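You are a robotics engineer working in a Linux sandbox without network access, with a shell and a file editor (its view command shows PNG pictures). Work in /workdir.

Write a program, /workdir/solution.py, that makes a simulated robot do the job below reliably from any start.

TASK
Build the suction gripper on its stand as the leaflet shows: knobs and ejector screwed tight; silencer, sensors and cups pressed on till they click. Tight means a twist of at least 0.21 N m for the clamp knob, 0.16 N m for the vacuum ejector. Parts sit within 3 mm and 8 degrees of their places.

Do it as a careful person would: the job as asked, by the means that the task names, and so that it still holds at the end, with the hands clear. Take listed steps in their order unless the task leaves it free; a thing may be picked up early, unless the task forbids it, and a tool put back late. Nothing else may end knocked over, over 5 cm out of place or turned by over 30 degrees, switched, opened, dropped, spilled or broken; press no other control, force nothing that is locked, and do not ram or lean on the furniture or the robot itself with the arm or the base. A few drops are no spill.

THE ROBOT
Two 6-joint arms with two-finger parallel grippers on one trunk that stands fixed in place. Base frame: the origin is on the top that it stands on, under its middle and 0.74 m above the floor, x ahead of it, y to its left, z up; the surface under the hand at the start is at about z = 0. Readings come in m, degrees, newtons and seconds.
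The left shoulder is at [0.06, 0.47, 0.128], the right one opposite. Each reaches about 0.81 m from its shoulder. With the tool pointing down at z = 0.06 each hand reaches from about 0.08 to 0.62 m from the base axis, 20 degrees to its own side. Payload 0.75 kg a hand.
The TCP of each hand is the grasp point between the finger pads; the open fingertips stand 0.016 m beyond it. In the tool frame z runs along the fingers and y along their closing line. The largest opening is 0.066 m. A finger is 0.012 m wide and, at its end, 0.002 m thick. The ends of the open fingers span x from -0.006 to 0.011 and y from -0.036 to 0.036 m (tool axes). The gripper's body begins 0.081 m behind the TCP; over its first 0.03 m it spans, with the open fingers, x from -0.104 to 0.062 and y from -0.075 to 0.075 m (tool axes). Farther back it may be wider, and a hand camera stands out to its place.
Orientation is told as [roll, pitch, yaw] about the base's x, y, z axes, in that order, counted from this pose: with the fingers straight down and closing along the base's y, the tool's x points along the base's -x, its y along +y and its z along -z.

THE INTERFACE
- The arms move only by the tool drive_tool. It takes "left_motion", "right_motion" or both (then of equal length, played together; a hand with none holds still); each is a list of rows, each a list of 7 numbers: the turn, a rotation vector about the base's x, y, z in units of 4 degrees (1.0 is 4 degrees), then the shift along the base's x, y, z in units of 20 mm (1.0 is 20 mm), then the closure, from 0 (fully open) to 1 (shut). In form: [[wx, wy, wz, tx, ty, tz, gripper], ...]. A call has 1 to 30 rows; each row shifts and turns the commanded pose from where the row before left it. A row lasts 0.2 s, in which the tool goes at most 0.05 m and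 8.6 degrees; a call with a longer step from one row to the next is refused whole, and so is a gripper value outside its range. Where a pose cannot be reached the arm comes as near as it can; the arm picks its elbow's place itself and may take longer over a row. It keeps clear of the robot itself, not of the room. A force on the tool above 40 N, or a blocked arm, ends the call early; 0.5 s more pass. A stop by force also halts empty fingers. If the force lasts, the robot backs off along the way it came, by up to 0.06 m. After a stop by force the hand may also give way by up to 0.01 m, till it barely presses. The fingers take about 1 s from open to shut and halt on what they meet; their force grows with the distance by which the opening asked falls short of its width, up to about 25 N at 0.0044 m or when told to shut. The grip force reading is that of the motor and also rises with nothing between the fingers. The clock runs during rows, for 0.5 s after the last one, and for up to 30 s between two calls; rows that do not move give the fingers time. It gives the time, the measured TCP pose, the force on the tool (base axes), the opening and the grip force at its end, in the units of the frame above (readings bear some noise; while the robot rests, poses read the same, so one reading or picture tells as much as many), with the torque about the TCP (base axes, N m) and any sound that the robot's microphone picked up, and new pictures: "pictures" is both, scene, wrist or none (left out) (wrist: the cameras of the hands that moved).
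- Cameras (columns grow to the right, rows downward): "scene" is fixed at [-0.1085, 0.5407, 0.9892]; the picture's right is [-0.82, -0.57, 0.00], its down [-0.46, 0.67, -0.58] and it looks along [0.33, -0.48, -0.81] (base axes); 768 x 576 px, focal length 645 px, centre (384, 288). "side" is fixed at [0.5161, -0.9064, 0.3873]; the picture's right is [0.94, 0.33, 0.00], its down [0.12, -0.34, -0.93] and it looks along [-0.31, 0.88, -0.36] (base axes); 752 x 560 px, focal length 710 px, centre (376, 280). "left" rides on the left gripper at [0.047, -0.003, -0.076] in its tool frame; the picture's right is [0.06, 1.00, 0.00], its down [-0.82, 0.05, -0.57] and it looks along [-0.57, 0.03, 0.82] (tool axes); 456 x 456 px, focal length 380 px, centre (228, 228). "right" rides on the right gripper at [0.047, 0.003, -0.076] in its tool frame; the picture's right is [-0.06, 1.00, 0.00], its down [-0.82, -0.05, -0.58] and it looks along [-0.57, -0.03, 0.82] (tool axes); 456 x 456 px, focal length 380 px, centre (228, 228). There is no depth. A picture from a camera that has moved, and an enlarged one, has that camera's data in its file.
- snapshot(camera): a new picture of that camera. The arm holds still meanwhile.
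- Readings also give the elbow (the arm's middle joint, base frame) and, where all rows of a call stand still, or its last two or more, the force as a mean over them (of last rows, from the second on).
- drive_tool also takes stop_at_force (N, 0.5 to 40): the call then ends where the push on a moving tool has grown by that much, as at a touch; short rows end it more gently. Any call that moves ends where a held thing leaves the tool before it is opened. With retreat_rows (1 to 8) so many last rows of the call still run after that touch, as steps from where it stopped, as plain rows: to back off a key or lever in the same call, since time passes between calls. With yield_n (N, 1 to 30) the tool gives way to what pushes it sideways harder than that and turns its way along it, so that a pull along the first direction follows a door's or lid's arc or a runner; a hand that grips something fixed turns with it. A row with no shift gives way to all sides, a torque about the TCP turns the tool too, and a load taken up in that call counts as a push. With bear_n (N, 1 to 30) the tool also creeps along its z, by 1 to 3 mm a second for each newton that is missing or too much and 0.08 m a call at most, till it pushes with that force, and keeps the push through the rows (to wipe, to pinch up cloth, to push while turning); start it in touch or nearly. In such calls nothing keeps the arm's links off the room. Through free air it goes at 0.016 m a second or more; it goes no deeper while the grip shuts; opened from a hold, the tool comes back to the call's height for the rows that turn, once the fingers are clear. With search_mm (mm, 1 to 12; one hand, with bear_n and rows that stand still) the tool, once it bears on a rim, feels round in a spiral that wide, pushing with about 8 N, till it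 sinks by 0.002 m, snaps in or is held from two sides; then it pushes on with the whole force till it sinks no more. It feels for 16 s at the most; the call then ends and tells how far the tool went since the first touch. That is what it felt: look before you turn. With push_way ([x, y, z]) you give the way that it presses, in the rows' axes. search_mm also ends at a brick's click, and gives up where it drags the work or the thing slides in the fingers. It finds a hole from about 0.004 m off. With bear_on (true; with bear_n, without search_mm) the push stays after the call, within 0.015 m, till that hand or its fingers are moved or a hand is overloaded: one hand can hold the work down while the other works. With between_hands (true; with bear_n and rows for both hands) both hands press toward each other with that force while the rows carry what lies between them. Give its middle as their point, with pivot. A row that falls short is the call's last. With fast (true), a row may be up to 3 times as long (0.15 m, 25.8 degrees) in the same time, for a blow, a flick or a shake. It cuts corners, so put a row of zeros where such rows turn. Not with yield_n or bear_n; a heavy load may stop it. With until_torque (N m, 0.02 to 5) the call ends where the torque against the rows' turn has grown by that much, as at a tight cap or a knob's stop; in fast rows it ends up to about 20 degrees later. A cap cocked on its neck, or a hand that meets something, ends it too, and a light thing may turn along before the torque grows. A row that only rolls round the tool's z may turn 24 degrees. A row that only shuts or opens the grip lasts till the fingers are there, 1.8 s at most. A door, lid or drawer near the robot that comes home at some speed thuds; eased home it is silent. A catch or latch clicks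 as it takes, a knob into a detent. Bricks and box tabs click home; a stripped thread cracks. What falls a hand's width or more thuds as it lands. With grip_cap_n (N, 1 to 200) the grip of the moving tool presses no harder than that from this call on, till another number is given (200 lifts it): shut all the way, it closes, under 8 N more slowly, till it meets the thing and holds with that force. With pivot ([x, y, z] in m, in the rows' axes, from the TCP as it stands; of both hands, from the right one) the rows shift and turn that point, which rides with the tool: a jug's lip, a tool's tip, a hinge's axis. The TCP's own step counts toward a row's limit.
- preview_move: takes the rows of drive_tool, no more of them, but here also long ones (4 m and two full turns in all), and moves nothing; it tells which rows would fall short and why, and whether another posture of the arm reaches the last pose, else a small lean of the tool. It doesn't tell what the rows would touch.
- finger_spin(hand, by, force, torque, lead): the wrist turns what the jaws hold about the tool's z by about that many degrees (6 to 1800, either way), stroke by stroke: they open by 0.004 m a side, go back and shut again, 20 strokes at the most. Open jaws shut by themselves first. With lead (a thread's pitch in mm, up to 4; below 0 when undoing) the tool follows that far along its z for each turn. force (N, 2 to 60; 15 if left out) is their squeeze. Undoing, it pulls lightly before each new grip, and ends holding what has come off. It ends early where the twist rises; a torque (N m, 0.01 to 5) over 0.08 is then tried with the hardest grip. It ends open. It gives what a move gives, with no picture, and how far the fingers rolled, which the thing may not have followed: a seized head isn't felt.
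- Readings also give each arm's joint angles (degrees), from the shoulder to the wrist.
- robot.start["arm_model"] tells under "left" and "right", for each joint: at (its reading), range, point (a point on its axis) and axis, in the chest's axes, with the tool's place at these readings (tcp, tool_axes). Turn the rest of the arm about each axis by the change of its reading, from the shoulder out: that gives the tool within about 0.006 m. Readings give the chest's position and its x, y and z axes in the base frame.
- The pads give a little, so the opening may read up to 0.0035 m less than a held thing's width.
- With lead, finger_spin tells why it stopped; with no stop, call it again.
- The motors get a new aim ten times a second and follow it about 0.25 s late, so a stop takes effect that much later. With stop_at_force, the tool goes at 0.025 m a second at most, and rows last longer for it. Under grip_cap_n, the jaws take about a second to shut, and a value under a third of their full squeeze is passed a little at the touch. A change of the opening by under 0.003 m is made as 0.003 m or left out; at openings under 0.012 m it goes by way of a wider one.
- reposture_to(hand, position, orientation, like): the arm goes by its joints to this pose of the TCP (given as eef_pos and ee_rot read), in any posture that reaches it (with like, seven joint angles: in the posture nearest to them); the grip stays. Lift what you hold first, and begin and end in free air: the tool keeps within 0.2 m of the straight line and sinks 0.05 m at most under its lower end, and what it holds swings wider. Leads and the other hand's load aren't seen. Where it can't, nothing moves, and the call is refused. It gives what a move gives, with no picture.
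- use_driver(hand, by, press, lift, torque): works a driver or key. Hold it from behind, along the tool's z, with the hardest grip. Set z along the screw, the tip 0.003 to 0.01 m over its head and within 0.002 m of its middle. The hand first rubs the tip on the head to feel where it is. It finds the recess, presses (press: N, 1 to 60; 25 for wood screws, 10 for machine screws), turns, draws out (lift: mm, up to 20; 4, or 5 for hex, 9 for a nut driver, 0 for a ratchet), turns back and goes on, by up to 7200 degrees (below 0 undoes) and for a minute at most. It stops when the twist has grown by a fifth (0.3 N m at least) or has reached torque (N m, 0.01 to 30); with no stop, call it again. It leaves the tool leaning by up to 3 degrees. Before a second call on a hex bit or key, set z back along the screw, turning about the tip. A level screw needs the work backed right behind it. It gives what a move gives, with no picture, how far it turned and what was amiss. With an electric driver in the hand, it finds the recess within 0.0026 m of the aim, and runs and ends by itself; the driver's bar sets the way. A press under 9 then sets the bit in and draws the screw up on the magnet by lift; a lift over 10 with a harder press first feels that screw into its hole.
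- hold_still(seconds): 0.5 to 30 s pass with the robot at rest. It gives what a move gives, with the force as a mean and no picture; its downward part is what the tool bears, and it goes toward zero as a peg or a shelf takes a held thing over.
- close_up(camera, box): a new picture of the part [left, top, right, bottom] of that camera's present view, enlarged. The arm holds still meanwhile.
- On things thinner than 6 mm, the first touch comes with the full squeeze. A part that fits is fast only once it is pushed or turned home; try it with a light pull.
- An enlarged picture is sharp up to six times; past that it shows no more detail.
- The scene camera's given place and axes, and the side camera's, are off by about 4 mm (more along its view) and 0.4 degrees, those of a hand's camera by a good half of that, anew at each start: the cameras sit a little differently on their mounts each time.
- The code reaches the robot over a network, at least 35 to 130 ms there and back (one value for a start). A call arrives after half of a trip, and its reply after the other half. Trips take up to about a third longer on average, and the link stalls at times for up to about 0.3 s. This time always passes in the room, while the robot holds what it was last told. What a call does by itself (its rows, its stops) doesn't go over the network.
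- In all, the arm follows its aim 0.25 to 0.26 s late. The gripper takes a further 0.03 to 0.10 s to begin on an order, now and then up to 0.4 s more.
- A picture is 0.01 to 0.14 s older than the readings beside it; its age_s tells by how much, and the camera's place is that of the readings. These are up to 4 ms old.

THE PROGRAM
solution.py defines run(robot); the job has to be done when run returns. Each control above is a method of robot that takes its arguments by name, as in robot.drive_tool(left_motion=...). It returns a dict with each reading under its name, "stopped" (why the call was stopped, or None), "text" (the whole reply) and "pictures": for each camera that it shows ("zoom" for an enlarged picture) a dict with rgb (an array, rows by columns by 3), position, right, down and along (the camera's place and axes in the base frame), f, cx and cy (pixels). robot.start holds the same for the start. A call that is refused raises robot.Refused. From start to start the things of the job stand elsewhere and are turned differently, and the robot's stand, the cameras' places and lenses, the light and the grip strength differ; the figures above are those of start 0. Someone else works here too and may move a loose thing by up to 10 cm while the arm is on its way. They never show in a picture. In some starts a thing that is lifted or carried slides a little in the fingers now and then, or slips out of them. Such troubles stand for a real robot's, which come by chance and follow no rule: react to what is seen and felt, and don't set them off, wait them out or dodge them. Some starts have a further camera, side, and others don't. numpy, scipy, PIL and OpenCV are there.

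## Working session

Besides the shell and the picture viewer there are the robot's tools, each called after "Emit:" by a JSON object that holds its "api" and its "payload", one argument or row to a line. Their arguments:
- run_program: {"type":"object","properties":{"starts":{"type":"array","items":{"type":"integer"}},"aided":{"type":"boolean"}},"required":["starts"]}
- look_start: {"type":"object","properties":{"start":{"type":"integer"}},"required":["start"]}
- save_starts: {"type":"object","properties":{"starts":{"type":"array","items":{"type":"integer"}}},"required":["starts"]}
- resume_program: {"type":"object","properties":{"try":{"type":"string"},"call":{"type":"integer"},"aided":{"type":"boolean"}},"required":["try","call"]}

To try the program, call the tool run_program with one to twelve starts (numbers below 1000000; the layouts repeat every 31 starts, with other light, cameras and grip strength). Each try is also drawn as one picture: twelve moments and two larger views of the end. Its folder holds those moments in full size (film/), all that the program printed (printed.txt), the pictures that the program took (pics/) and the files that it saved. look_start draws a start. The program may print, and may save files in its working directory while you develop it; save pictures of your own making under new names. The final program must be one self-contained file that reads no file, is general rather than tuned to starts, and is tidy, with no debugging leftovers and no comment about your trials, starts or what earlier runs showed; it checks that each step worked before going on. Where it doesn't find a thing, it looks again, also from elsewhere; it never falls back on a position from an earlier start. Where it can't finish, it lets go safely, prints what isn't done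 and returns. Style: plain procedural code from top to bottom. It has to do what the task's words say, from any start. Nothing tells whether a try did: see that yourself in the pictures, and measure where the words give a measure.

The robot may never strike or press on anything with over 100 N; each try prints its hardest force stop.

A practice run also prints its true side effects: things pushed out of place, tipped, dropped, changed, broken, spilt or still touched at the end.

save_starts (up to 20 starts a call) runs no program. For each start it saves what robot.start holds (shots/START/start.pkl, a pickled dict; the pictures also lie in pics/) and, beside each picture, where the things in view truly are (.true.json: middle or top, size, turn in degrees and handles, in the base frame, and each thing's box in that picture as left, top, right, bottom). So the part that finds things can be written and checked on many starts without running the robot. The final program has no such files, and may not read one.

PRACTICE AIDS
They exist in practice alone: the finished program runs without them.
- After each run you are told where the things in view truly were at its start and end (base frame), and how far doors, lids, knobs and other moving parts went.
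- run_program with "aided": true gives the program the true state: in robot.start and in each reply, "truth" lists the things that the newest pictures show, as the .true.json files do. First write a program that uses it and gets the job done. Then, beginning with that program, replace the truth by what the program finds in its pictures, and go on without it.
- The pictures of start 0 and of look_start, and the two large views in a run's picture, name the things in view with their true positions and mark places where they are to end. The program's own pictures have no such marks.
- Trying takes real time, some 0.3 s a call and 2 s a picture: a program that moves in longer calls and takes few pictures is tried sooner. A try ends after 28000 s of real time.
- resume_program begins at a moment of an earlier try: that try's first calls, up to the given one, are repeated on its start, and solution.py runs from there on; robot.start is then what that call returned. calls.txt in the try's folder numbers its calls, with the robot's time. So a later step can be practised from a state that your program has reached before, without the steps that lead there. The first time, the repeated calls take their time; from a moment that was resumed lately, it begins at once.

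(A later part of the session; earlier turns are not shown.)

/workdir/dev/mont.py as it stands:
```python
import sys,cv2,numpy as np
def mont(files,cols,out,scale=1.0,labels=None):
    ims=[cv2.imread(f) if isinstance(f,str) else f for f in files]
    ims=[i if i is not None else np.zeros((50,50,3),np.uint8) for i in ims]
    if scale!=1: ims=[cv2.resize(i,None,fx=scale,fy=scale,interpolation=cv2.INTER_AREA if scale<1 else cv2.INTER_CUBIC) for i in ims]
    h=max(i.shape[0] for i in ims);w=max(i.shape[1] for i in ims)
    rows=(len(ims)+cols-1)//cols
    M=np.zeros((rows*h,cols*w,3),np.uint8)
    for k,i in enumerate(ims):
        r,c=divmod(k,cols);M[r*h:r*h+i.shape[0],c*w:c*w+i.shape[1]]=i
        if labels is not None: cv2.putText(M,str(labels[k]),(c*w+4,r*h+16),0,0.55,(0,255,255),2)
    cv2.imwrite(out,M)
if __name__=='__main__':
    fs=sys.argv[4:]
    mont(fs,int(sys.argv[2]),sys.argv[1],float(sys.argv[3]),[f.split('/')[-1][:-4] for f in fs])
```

Emit:
{"api": "run_program", "payload": {
  "starts": [1],
  "aided": true
}}

```text
start 1: the program ran to its end; ended at 1 s after 9 calls; force stops 0; side effects: none; picture: runs/003_start1/film.png
truly, at the start (base frame, m): tool spine middle [0.089, 0.173, 0.023], turned -112.0 degrees; cross arm middle [0.395, 0.141, 0.025], turned 56.0 degrees; stem spring middle [0.267, -0.187, 0.013], turned -131.0 degrees; stem spring middle [0.377, -0.208, 0.013], turned -179.0 degrees; cross arm middle [0.232, 0.324, 0.025], turned -2.0 degrees; stem spring middle [0.316, -0.309, 0.027], turned 126.0 degrees; stem spring middle [0.319, -0.489, 0.013], turned 55.0 degrees; clamp knob middle [0.25, 0.128, 0.01], turned -150.0 degrees; pan sensor middle [0.312, -0.203, 0.008], turned -22.0 degrees; suction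 cup middle [0.27, -0.082, 0.024], turned -98.0 degrees; suction cup middle [0.36, -0.08, 0.024], turned -27.0 degrees; clamp knob middle [0.296, 0.254, 0.01], turned 83.0 degrees; pan sensor middle [0.535, -0.447, 0.008], turned -26.0 degrees; suction cup middle [0.446, -0.395, 0.012], turned -2.0 degrees; suction cup middle [0.509, -0.31, 0.012], turned 165.0 degrees; vacuum ejector middle [0.178, -0.32, 0.014], turned -137.0 degrees
truly, at the end (base frame, m): tool spine middle [0.089, 0.173, 0.023], turned -112.0 degrees; cross arm middle [0.395, 0.141, 0.025], turned 56.0 degrees; stem spring middle [0.267, -0.187, 0.013], turned -131.0 degrees; stem spring middle [0.377, -0.208, 0.013], turned -179.0 degrees; cross arm middle [0.232, 0.324, 0.025], turned -2.0 degrees; stem spring middle [0.316, -0.309, 0.027], turned 126.0 degrees; stem spring middle [0.319, -0.489, 0.013], turned 55.0 degrees; clamp knob middle [0.25, 0.128, 0.01], turned -150.0 degrees; pan sensor middle [0.312, -0.203, 0.008], turned -22.0 degrees; suction cup middle [0.27, -0.082, 0.024], turned -98.0 degrees; suction cup middle [0.36, -0.08, 0.024], turned -27.0 degrees; clamp knob middle [0.296, 0.254, 0.01], turned 83.0 degrees; pan sensor middle [0.535, -0.447, 0.008], turned -26.0 degrees; suction cup middle [0.446, -0.395, 0.012], turned -2.0 degrees; suction cup middle [0.509, -0.31, 0.012], turned 165.0 degrees; vacuum ejector middle [0.178, -0.32, 0.014], turned -137.0 degrees
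['Refused', 'start']
2.40 times; it has an f, cx and cy of its own
{'position': array([-0.3617,  0.6822,  0.7447]), 'right': array([-0.6504, -0.7596,  0.    ]), 'down': array([-0.4276,  0.3661, -0.8265]), 'along': array([ 0.6278, -0.5376, -0.5629]), 'f': 3255.8, 'cx': 59.7, 'cy': -445.9, 'age_s': 0.088} (576, 768, 3)
dict_keys(['stopped', 'text', '4.27 times; it has an f, cx and cy of its own', 'truth', 'pictures'])
```

```bash
cd /workdir; ls -R runs/003_start1; cat runs/003_start1/calls.txt
```

```text
runs/003_start1:
board_zoom.png
calls.txt
film
film.png
l0_zoom.png
l1_zoom.png
l2_zoom.png
l3_zoom.png
l4_zoom.png
l5_zoom.png
pics
printed.txt
solution.py
spine_zoom.png
stand_zoom.png

runs/003_start1/film:
00_0s.png
01_0s.png
02_0s.png
03_0s.png
04_0s.png
05_0s.png
06_1s.png
07_1s.png
08_1s.png
09_1s.png
10_1s.png
11_1s.png

runs/003_start1/pics:
000_left.json
000_left.png
000_right.json
000_right.png
000_scene.json
000_scene.png
000_side.json
000_side.png
001_zoom.json
001_zoom.png
002_zoom.json
002_zoom.png
003_zoom.json
003_zoom.png
004_zoom.json
004_zoom.png
005_zoom.json
005_zoom.png
006_zoom.json
006_zoom.png
007_zoom.json
007_zoom.png
008_zoom.json
008_zoom.png
009_zoom.json
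009_zoom.png
1 0.1 s close_up
2 0.1 s close_up
3 0.2 s close_up
4 0.3 s close_up
5 0.3 s close_up
6 0.4 s close_up
7 0.5 s close_up
8 0.6 s close_up
9 0.6 s close_up
```

```bash
cd /workdir; R=runs/003_start1; python3 dev/mont.py tmp/a.png 2 1 $R/l{1,2,3,4}_zoom.png;  python3 dev/mont.py tmp/b.png 2 1 $R/{l5,stand,board,spine}_zoom.png
```

```text
(no output)
```

View /workdir/tmp/a.png

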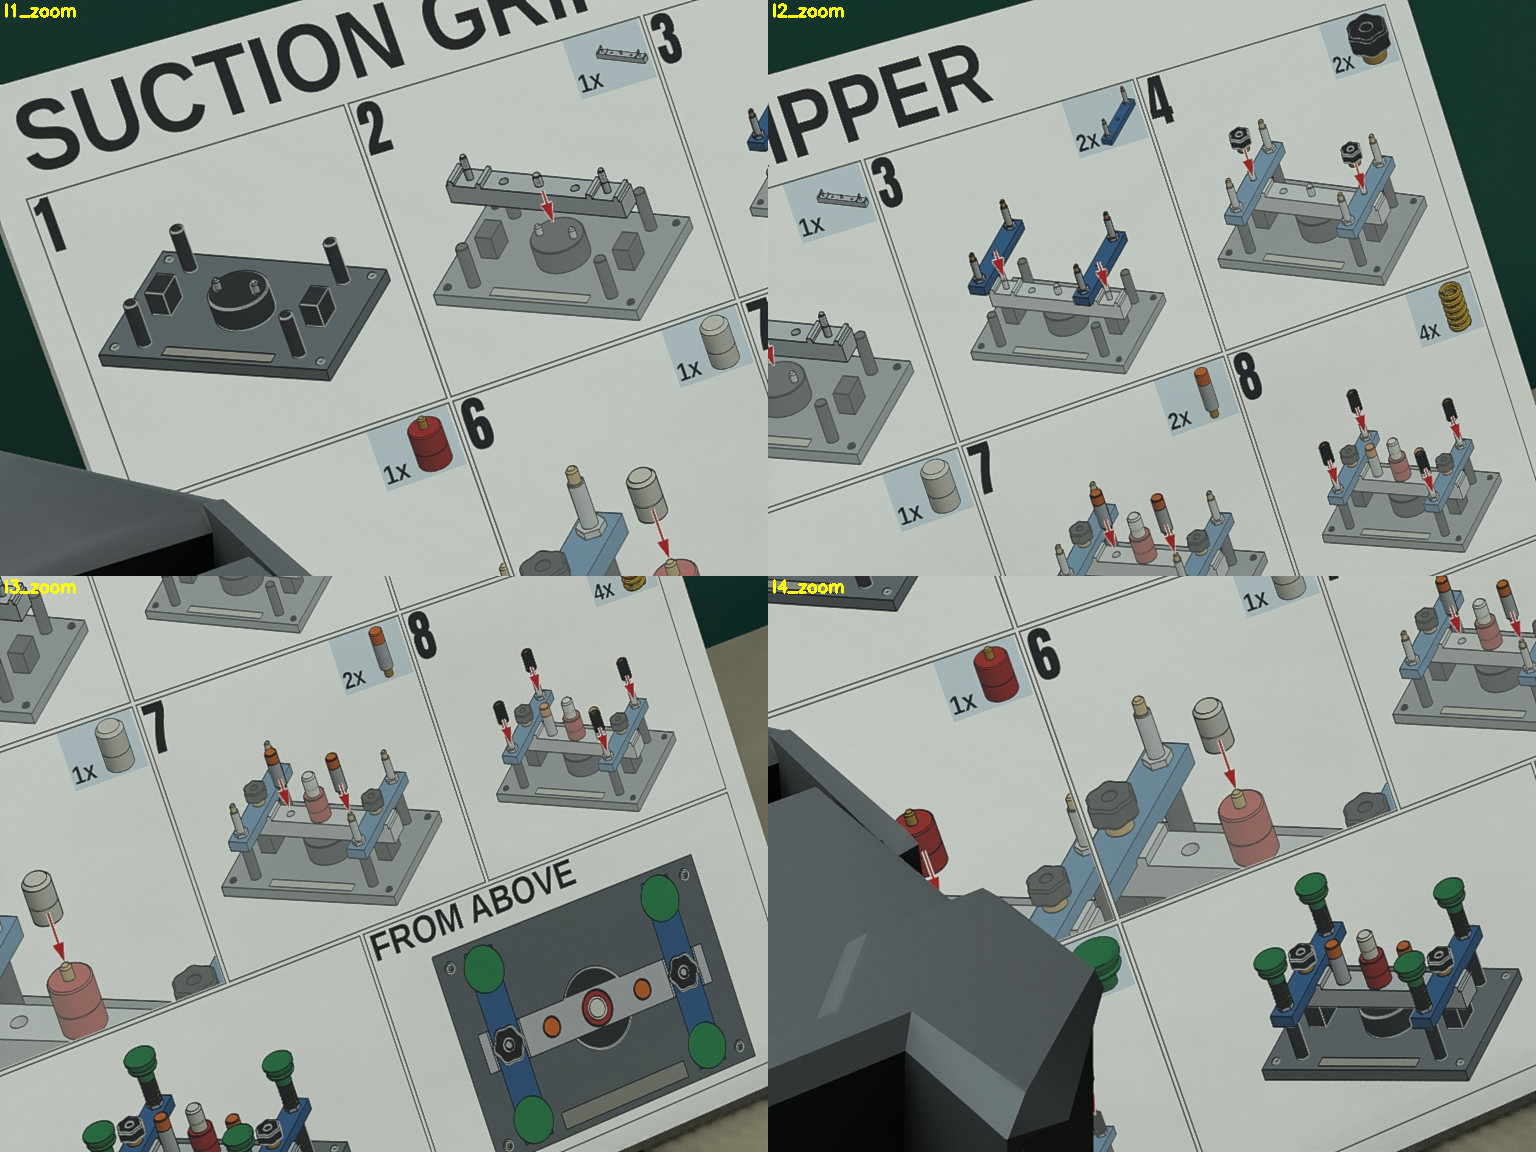

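View /workdir/tmp/b.png

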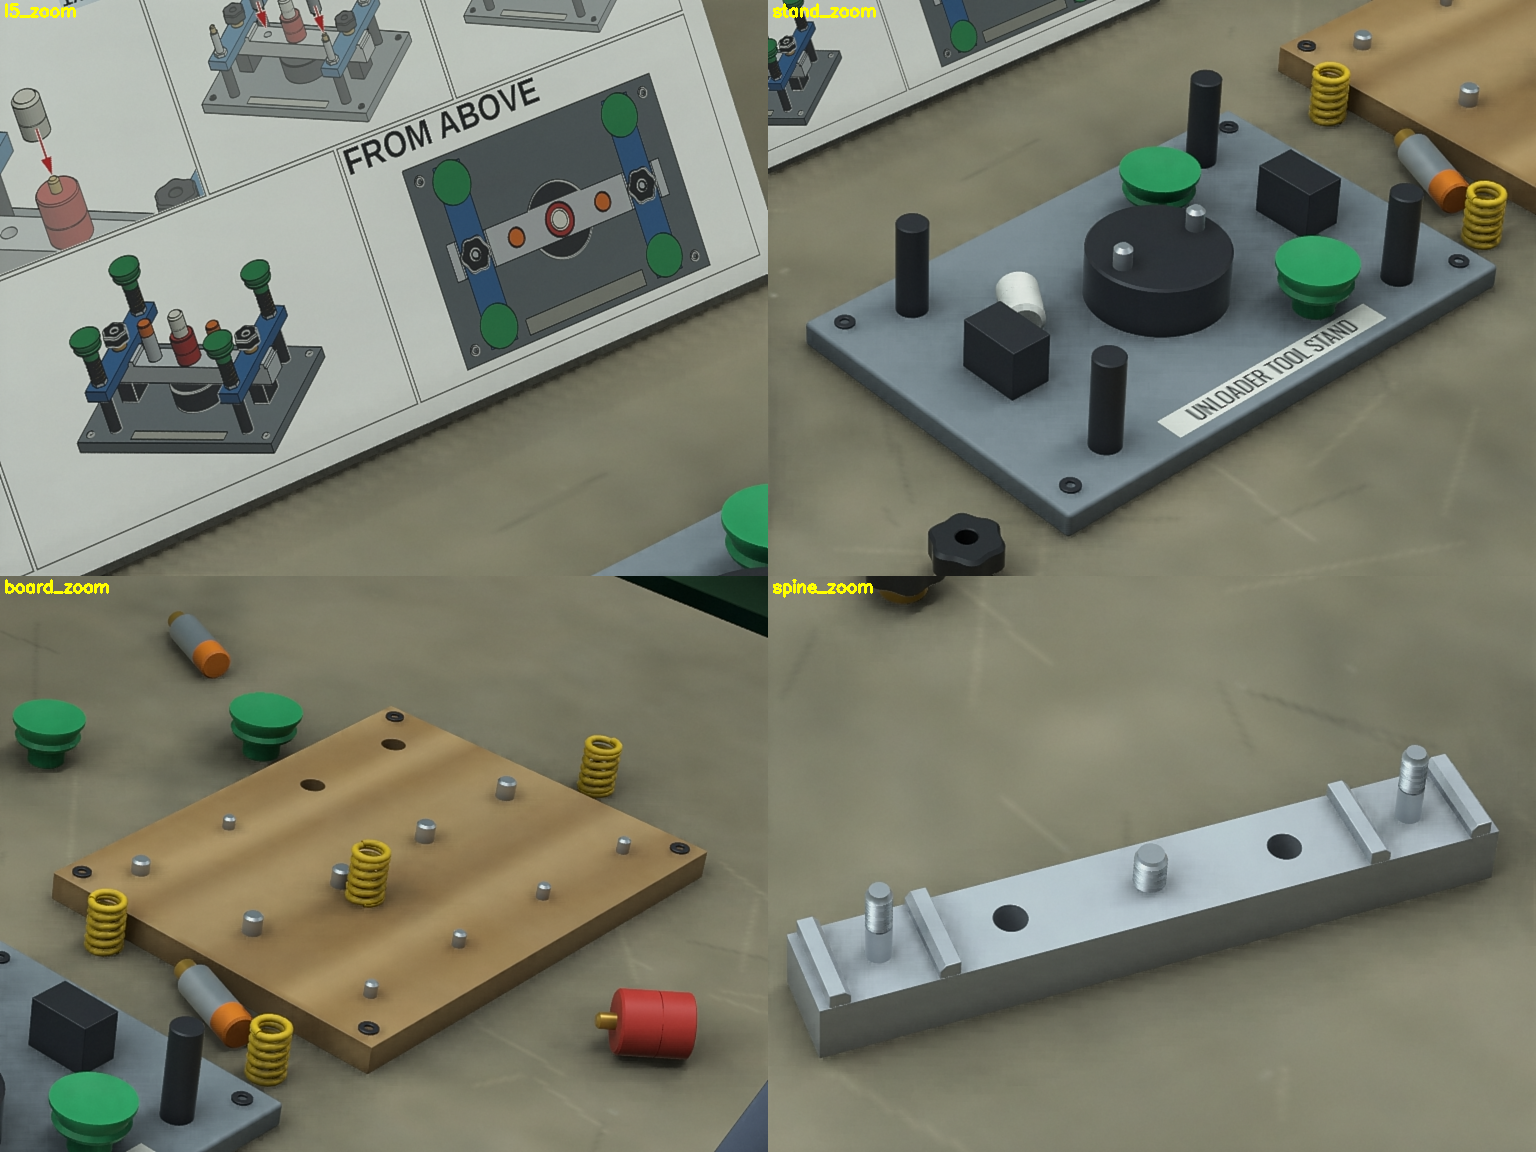

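View /workdir/runs/003_start1/film.png

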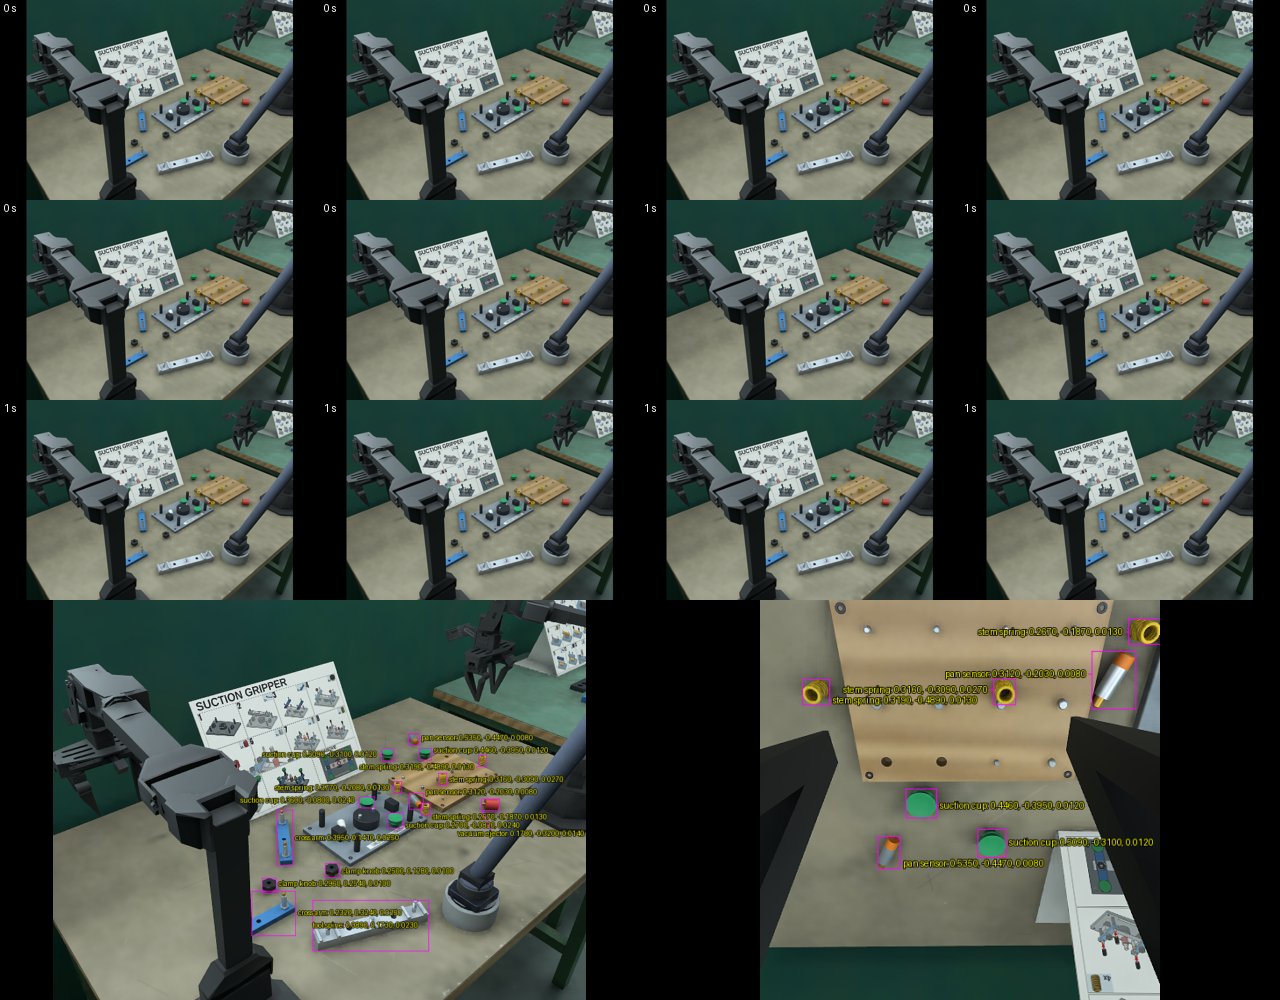

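```bash
cd /workdir; cat > dev/stats.py <<'E'
import json,glob,pickle,collections
import numpy as np,cv2
by=collections.defaultdict(list)
for s in range(31):
    T={}
    for f in glob.glob(f'shots/{s}/pics/*.true.json'):
        for t in json.load(open(f))['things']:
            T[(t['name'],tuple(t['centre']))]=t
    for k,t in T.items(): by[t['name']].append((s,t))
col={'tool spine':(200,200,200),'cross arm':(255,100,0),'stem spring':(0,220,220),'clamp knob':(90,90,90),'pan sensor':(0,120,255),'suction cup':(0,200,0),'vacuum ejector':(0,0,255)}
M=np.zeros((900,1400,3),np.uint8)
P=lambda x,y:(int(700-y*1000),int(750-x*1000))
for g in np.arange(-.7,.71,.1): cv2.line(M,P(-.2,g),P(.8,g),(40,40,40)); cv2.line(M,P(g,-.7),P(g,.7),(40,40,40))
for y in(.47,-.47): cv2.circle(M,P(.06,y),70,(255,255,255))
cv2.circle(M,P(0,0),45,(255,255,255))
for n,L in by.items():
    c=np.array([t['centre'] for s,t in L])
    print(n,len(L),c.min(0),c.max(0),L[0][1]['size'])
    print('   ',sorted(collections.Counter((t['tilt'],t['centre'][2]) for s,t in L).items()))
    print('    odd:',[(s,t['tilt']) for s,t in L if n in('suction cup','stem spring','clamp knob') and t['tilt']>5])
    for s,t in L: cv2.circle(M,P(*t['centre'][:2]),5,col.get(n,(255,255,255)),-1 if t['tilt']<5 else 2)
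cv2.imwrite('tmp/a.png',M)
E
python3 dev/stats.py
```

```text
tool spine 31 [0.066 0.125 0.023] [0.583 0.481 0.023] [0.216, 0.03, 0.046]
    [((0, 0.023), 31)]
    odd: []
cross arm 62 [-0.029 -0.04   0.025] [0.555 0.575 0.025] [0.026, 0.146, 0.051]
    [((0, 0.025), 62)]
    odd: []
stem spring 124 [ 0.076 -0.498  0.008] [0.505 0.167 0.027] [0.018, 0.017, 0.026]
    [((0, 0.013), 86), ((0, 0.025), 15), ((0, 0.027), 19), ((90, 0.008), 4)]
    odd: [(0, 90), (2, 90), (17, 90), (24, 90)]
clamp knob 62 [ 0.062 -0.07   0.01 ] [0.526 0.571 0.01 ] [0.03, 0.03, 0.02]
    [((0, 0.01), 62)]
    odd: []
pan sensor 61 [ 0.046 -0.511  0.008] [0.572 0.081 0.008] [0.016, 0.016, 0.053]
    [((90, 0.008), 61)]
    odd: []
suction cup 124 [ 0.044 -0.527  0.012] [0.509 0.184 0.026] [0.035, 0.035, 0.024]
    [((0, 0.012), 72), ((0, 0.024), 12), ((0, 0.026), 24), ((1, 0.024), 2), ((3, 0.024), 1), ((59, 0.013), 5), ((65, 0.014), 1), ((146, 0.02), 1), ((180, 0.012), 6)]
    odd: [(0, 59), (3, 180), (7, 59), (7, 180), (15, 180), (19, 65), (21, 59), (23, 59), (24, 180), (24, 59), (25, 180), (27, 146), (30, 180)]
vacuum ejector 31 [ 0.136 -0.446  0.014] [0.505 0.18  0.028] [0.028, 0.028, 0.038]
    [((90, 0.014), 25), ((90, 0.026), 5), ((90, 0.028), 1)]
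    odd: []
exhaust silencer 1 [ 0.461 -0.079  0.009] [ 0.461 -0.079  0.009] [0.018, 0.018, 0.024]
    [((90, 0.009), 1)]
    odd: []
```

View /workdir/tmp/a.png

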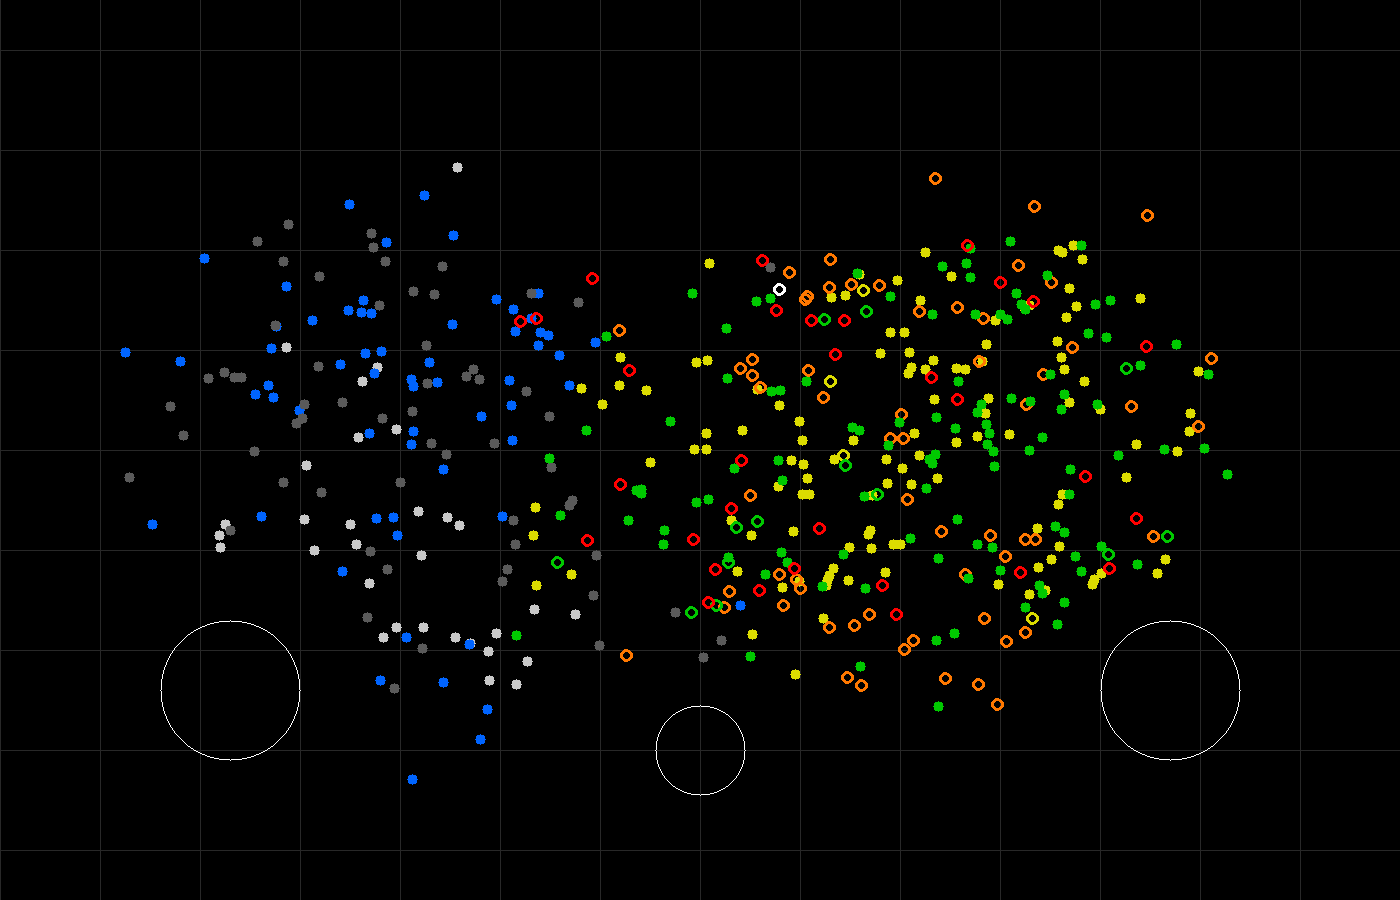

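```bash
cd /workdir; cat > solution.py <<'E'
import numpy as np, cv2, time, os, pickle, sys
from scipy.spatial.transform import Rotation as Rot
def run(robot):
    print('t0',time.time(),os.getcwd(),os.cpu_count(),sys.version)
    def show(tag,r):
        print(tag,r['clock'],r['right_eef_pos'],r['right_ee_rot'],r['right_force'],r['right_grip_width'],r['right_grasp_force'],r['right_joint angles'],r['stopped'],'%.2f'%(time.time()-t0))
    t0=time.time()
    show('start',robot.start)
    def mv(d,n=1,w=(0,0,0),g=0,**k):
        r=robot.drive_tool(right_motion=[[w[0]/4/n,w[1]/4/n,w[2]/4/n,d[0]/20/n,d[1]/20/n,d[2]/20/n,g]]*n,**k); show(str((d,w)),r); return r
    r=mv((0,0,0)); print(r['text'])
    mv((0,0,0))
    mv((-50,0,-80),5)
    mv((0,0,0))
    mv((0,0,0))
    for ax in range(3):
        for s in (1,-1):
            for i in range(7):
                d=[0,0,0]; d[ax]=s*1.0; mv(d)
    for ax in range(3):
        for s in (1,-1):
            for i in range(4):
                d=[0,0,0]; d[ax]=s*0.5; mv((0,0,0),w=d)
    for g in (.1,.3,.5,.7,.8,.9,.95,1,0):
        r=mv((0,0,0),g=g,pictures='wrist')
    print(r['text'])
    r=robot.snapshot(camera='right'); print(r['text'],time.time()-t0)
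    r=robot.close_up(camera='right',box=[100,100,300,300]); print(r['text'],r['pictures']['zoom']['rgb'].shape,time.time()-t0)
    r=robot.close_up(camera='right',box=[0,0,456,456]); print(r['text'],r['pictures']['zoom']['rgb'].shape,time.time()-t0)
    r=robot.close_up(camera='scene',box=[100,100,300,300]); print(r['text'],r['pictures']['zoom']['rgb'].shape,time.time()-t0)
    r=robot.preview_move(right_motion=[[0,0,0,10,0,0,0],[0,0,0,10,0,0,0]]); print(r)
    r=robot.hold_still(seconds=10); print(r['text'],time.time()-t0)
    print('t1',time.time())
E
```

```text
(no output)
```

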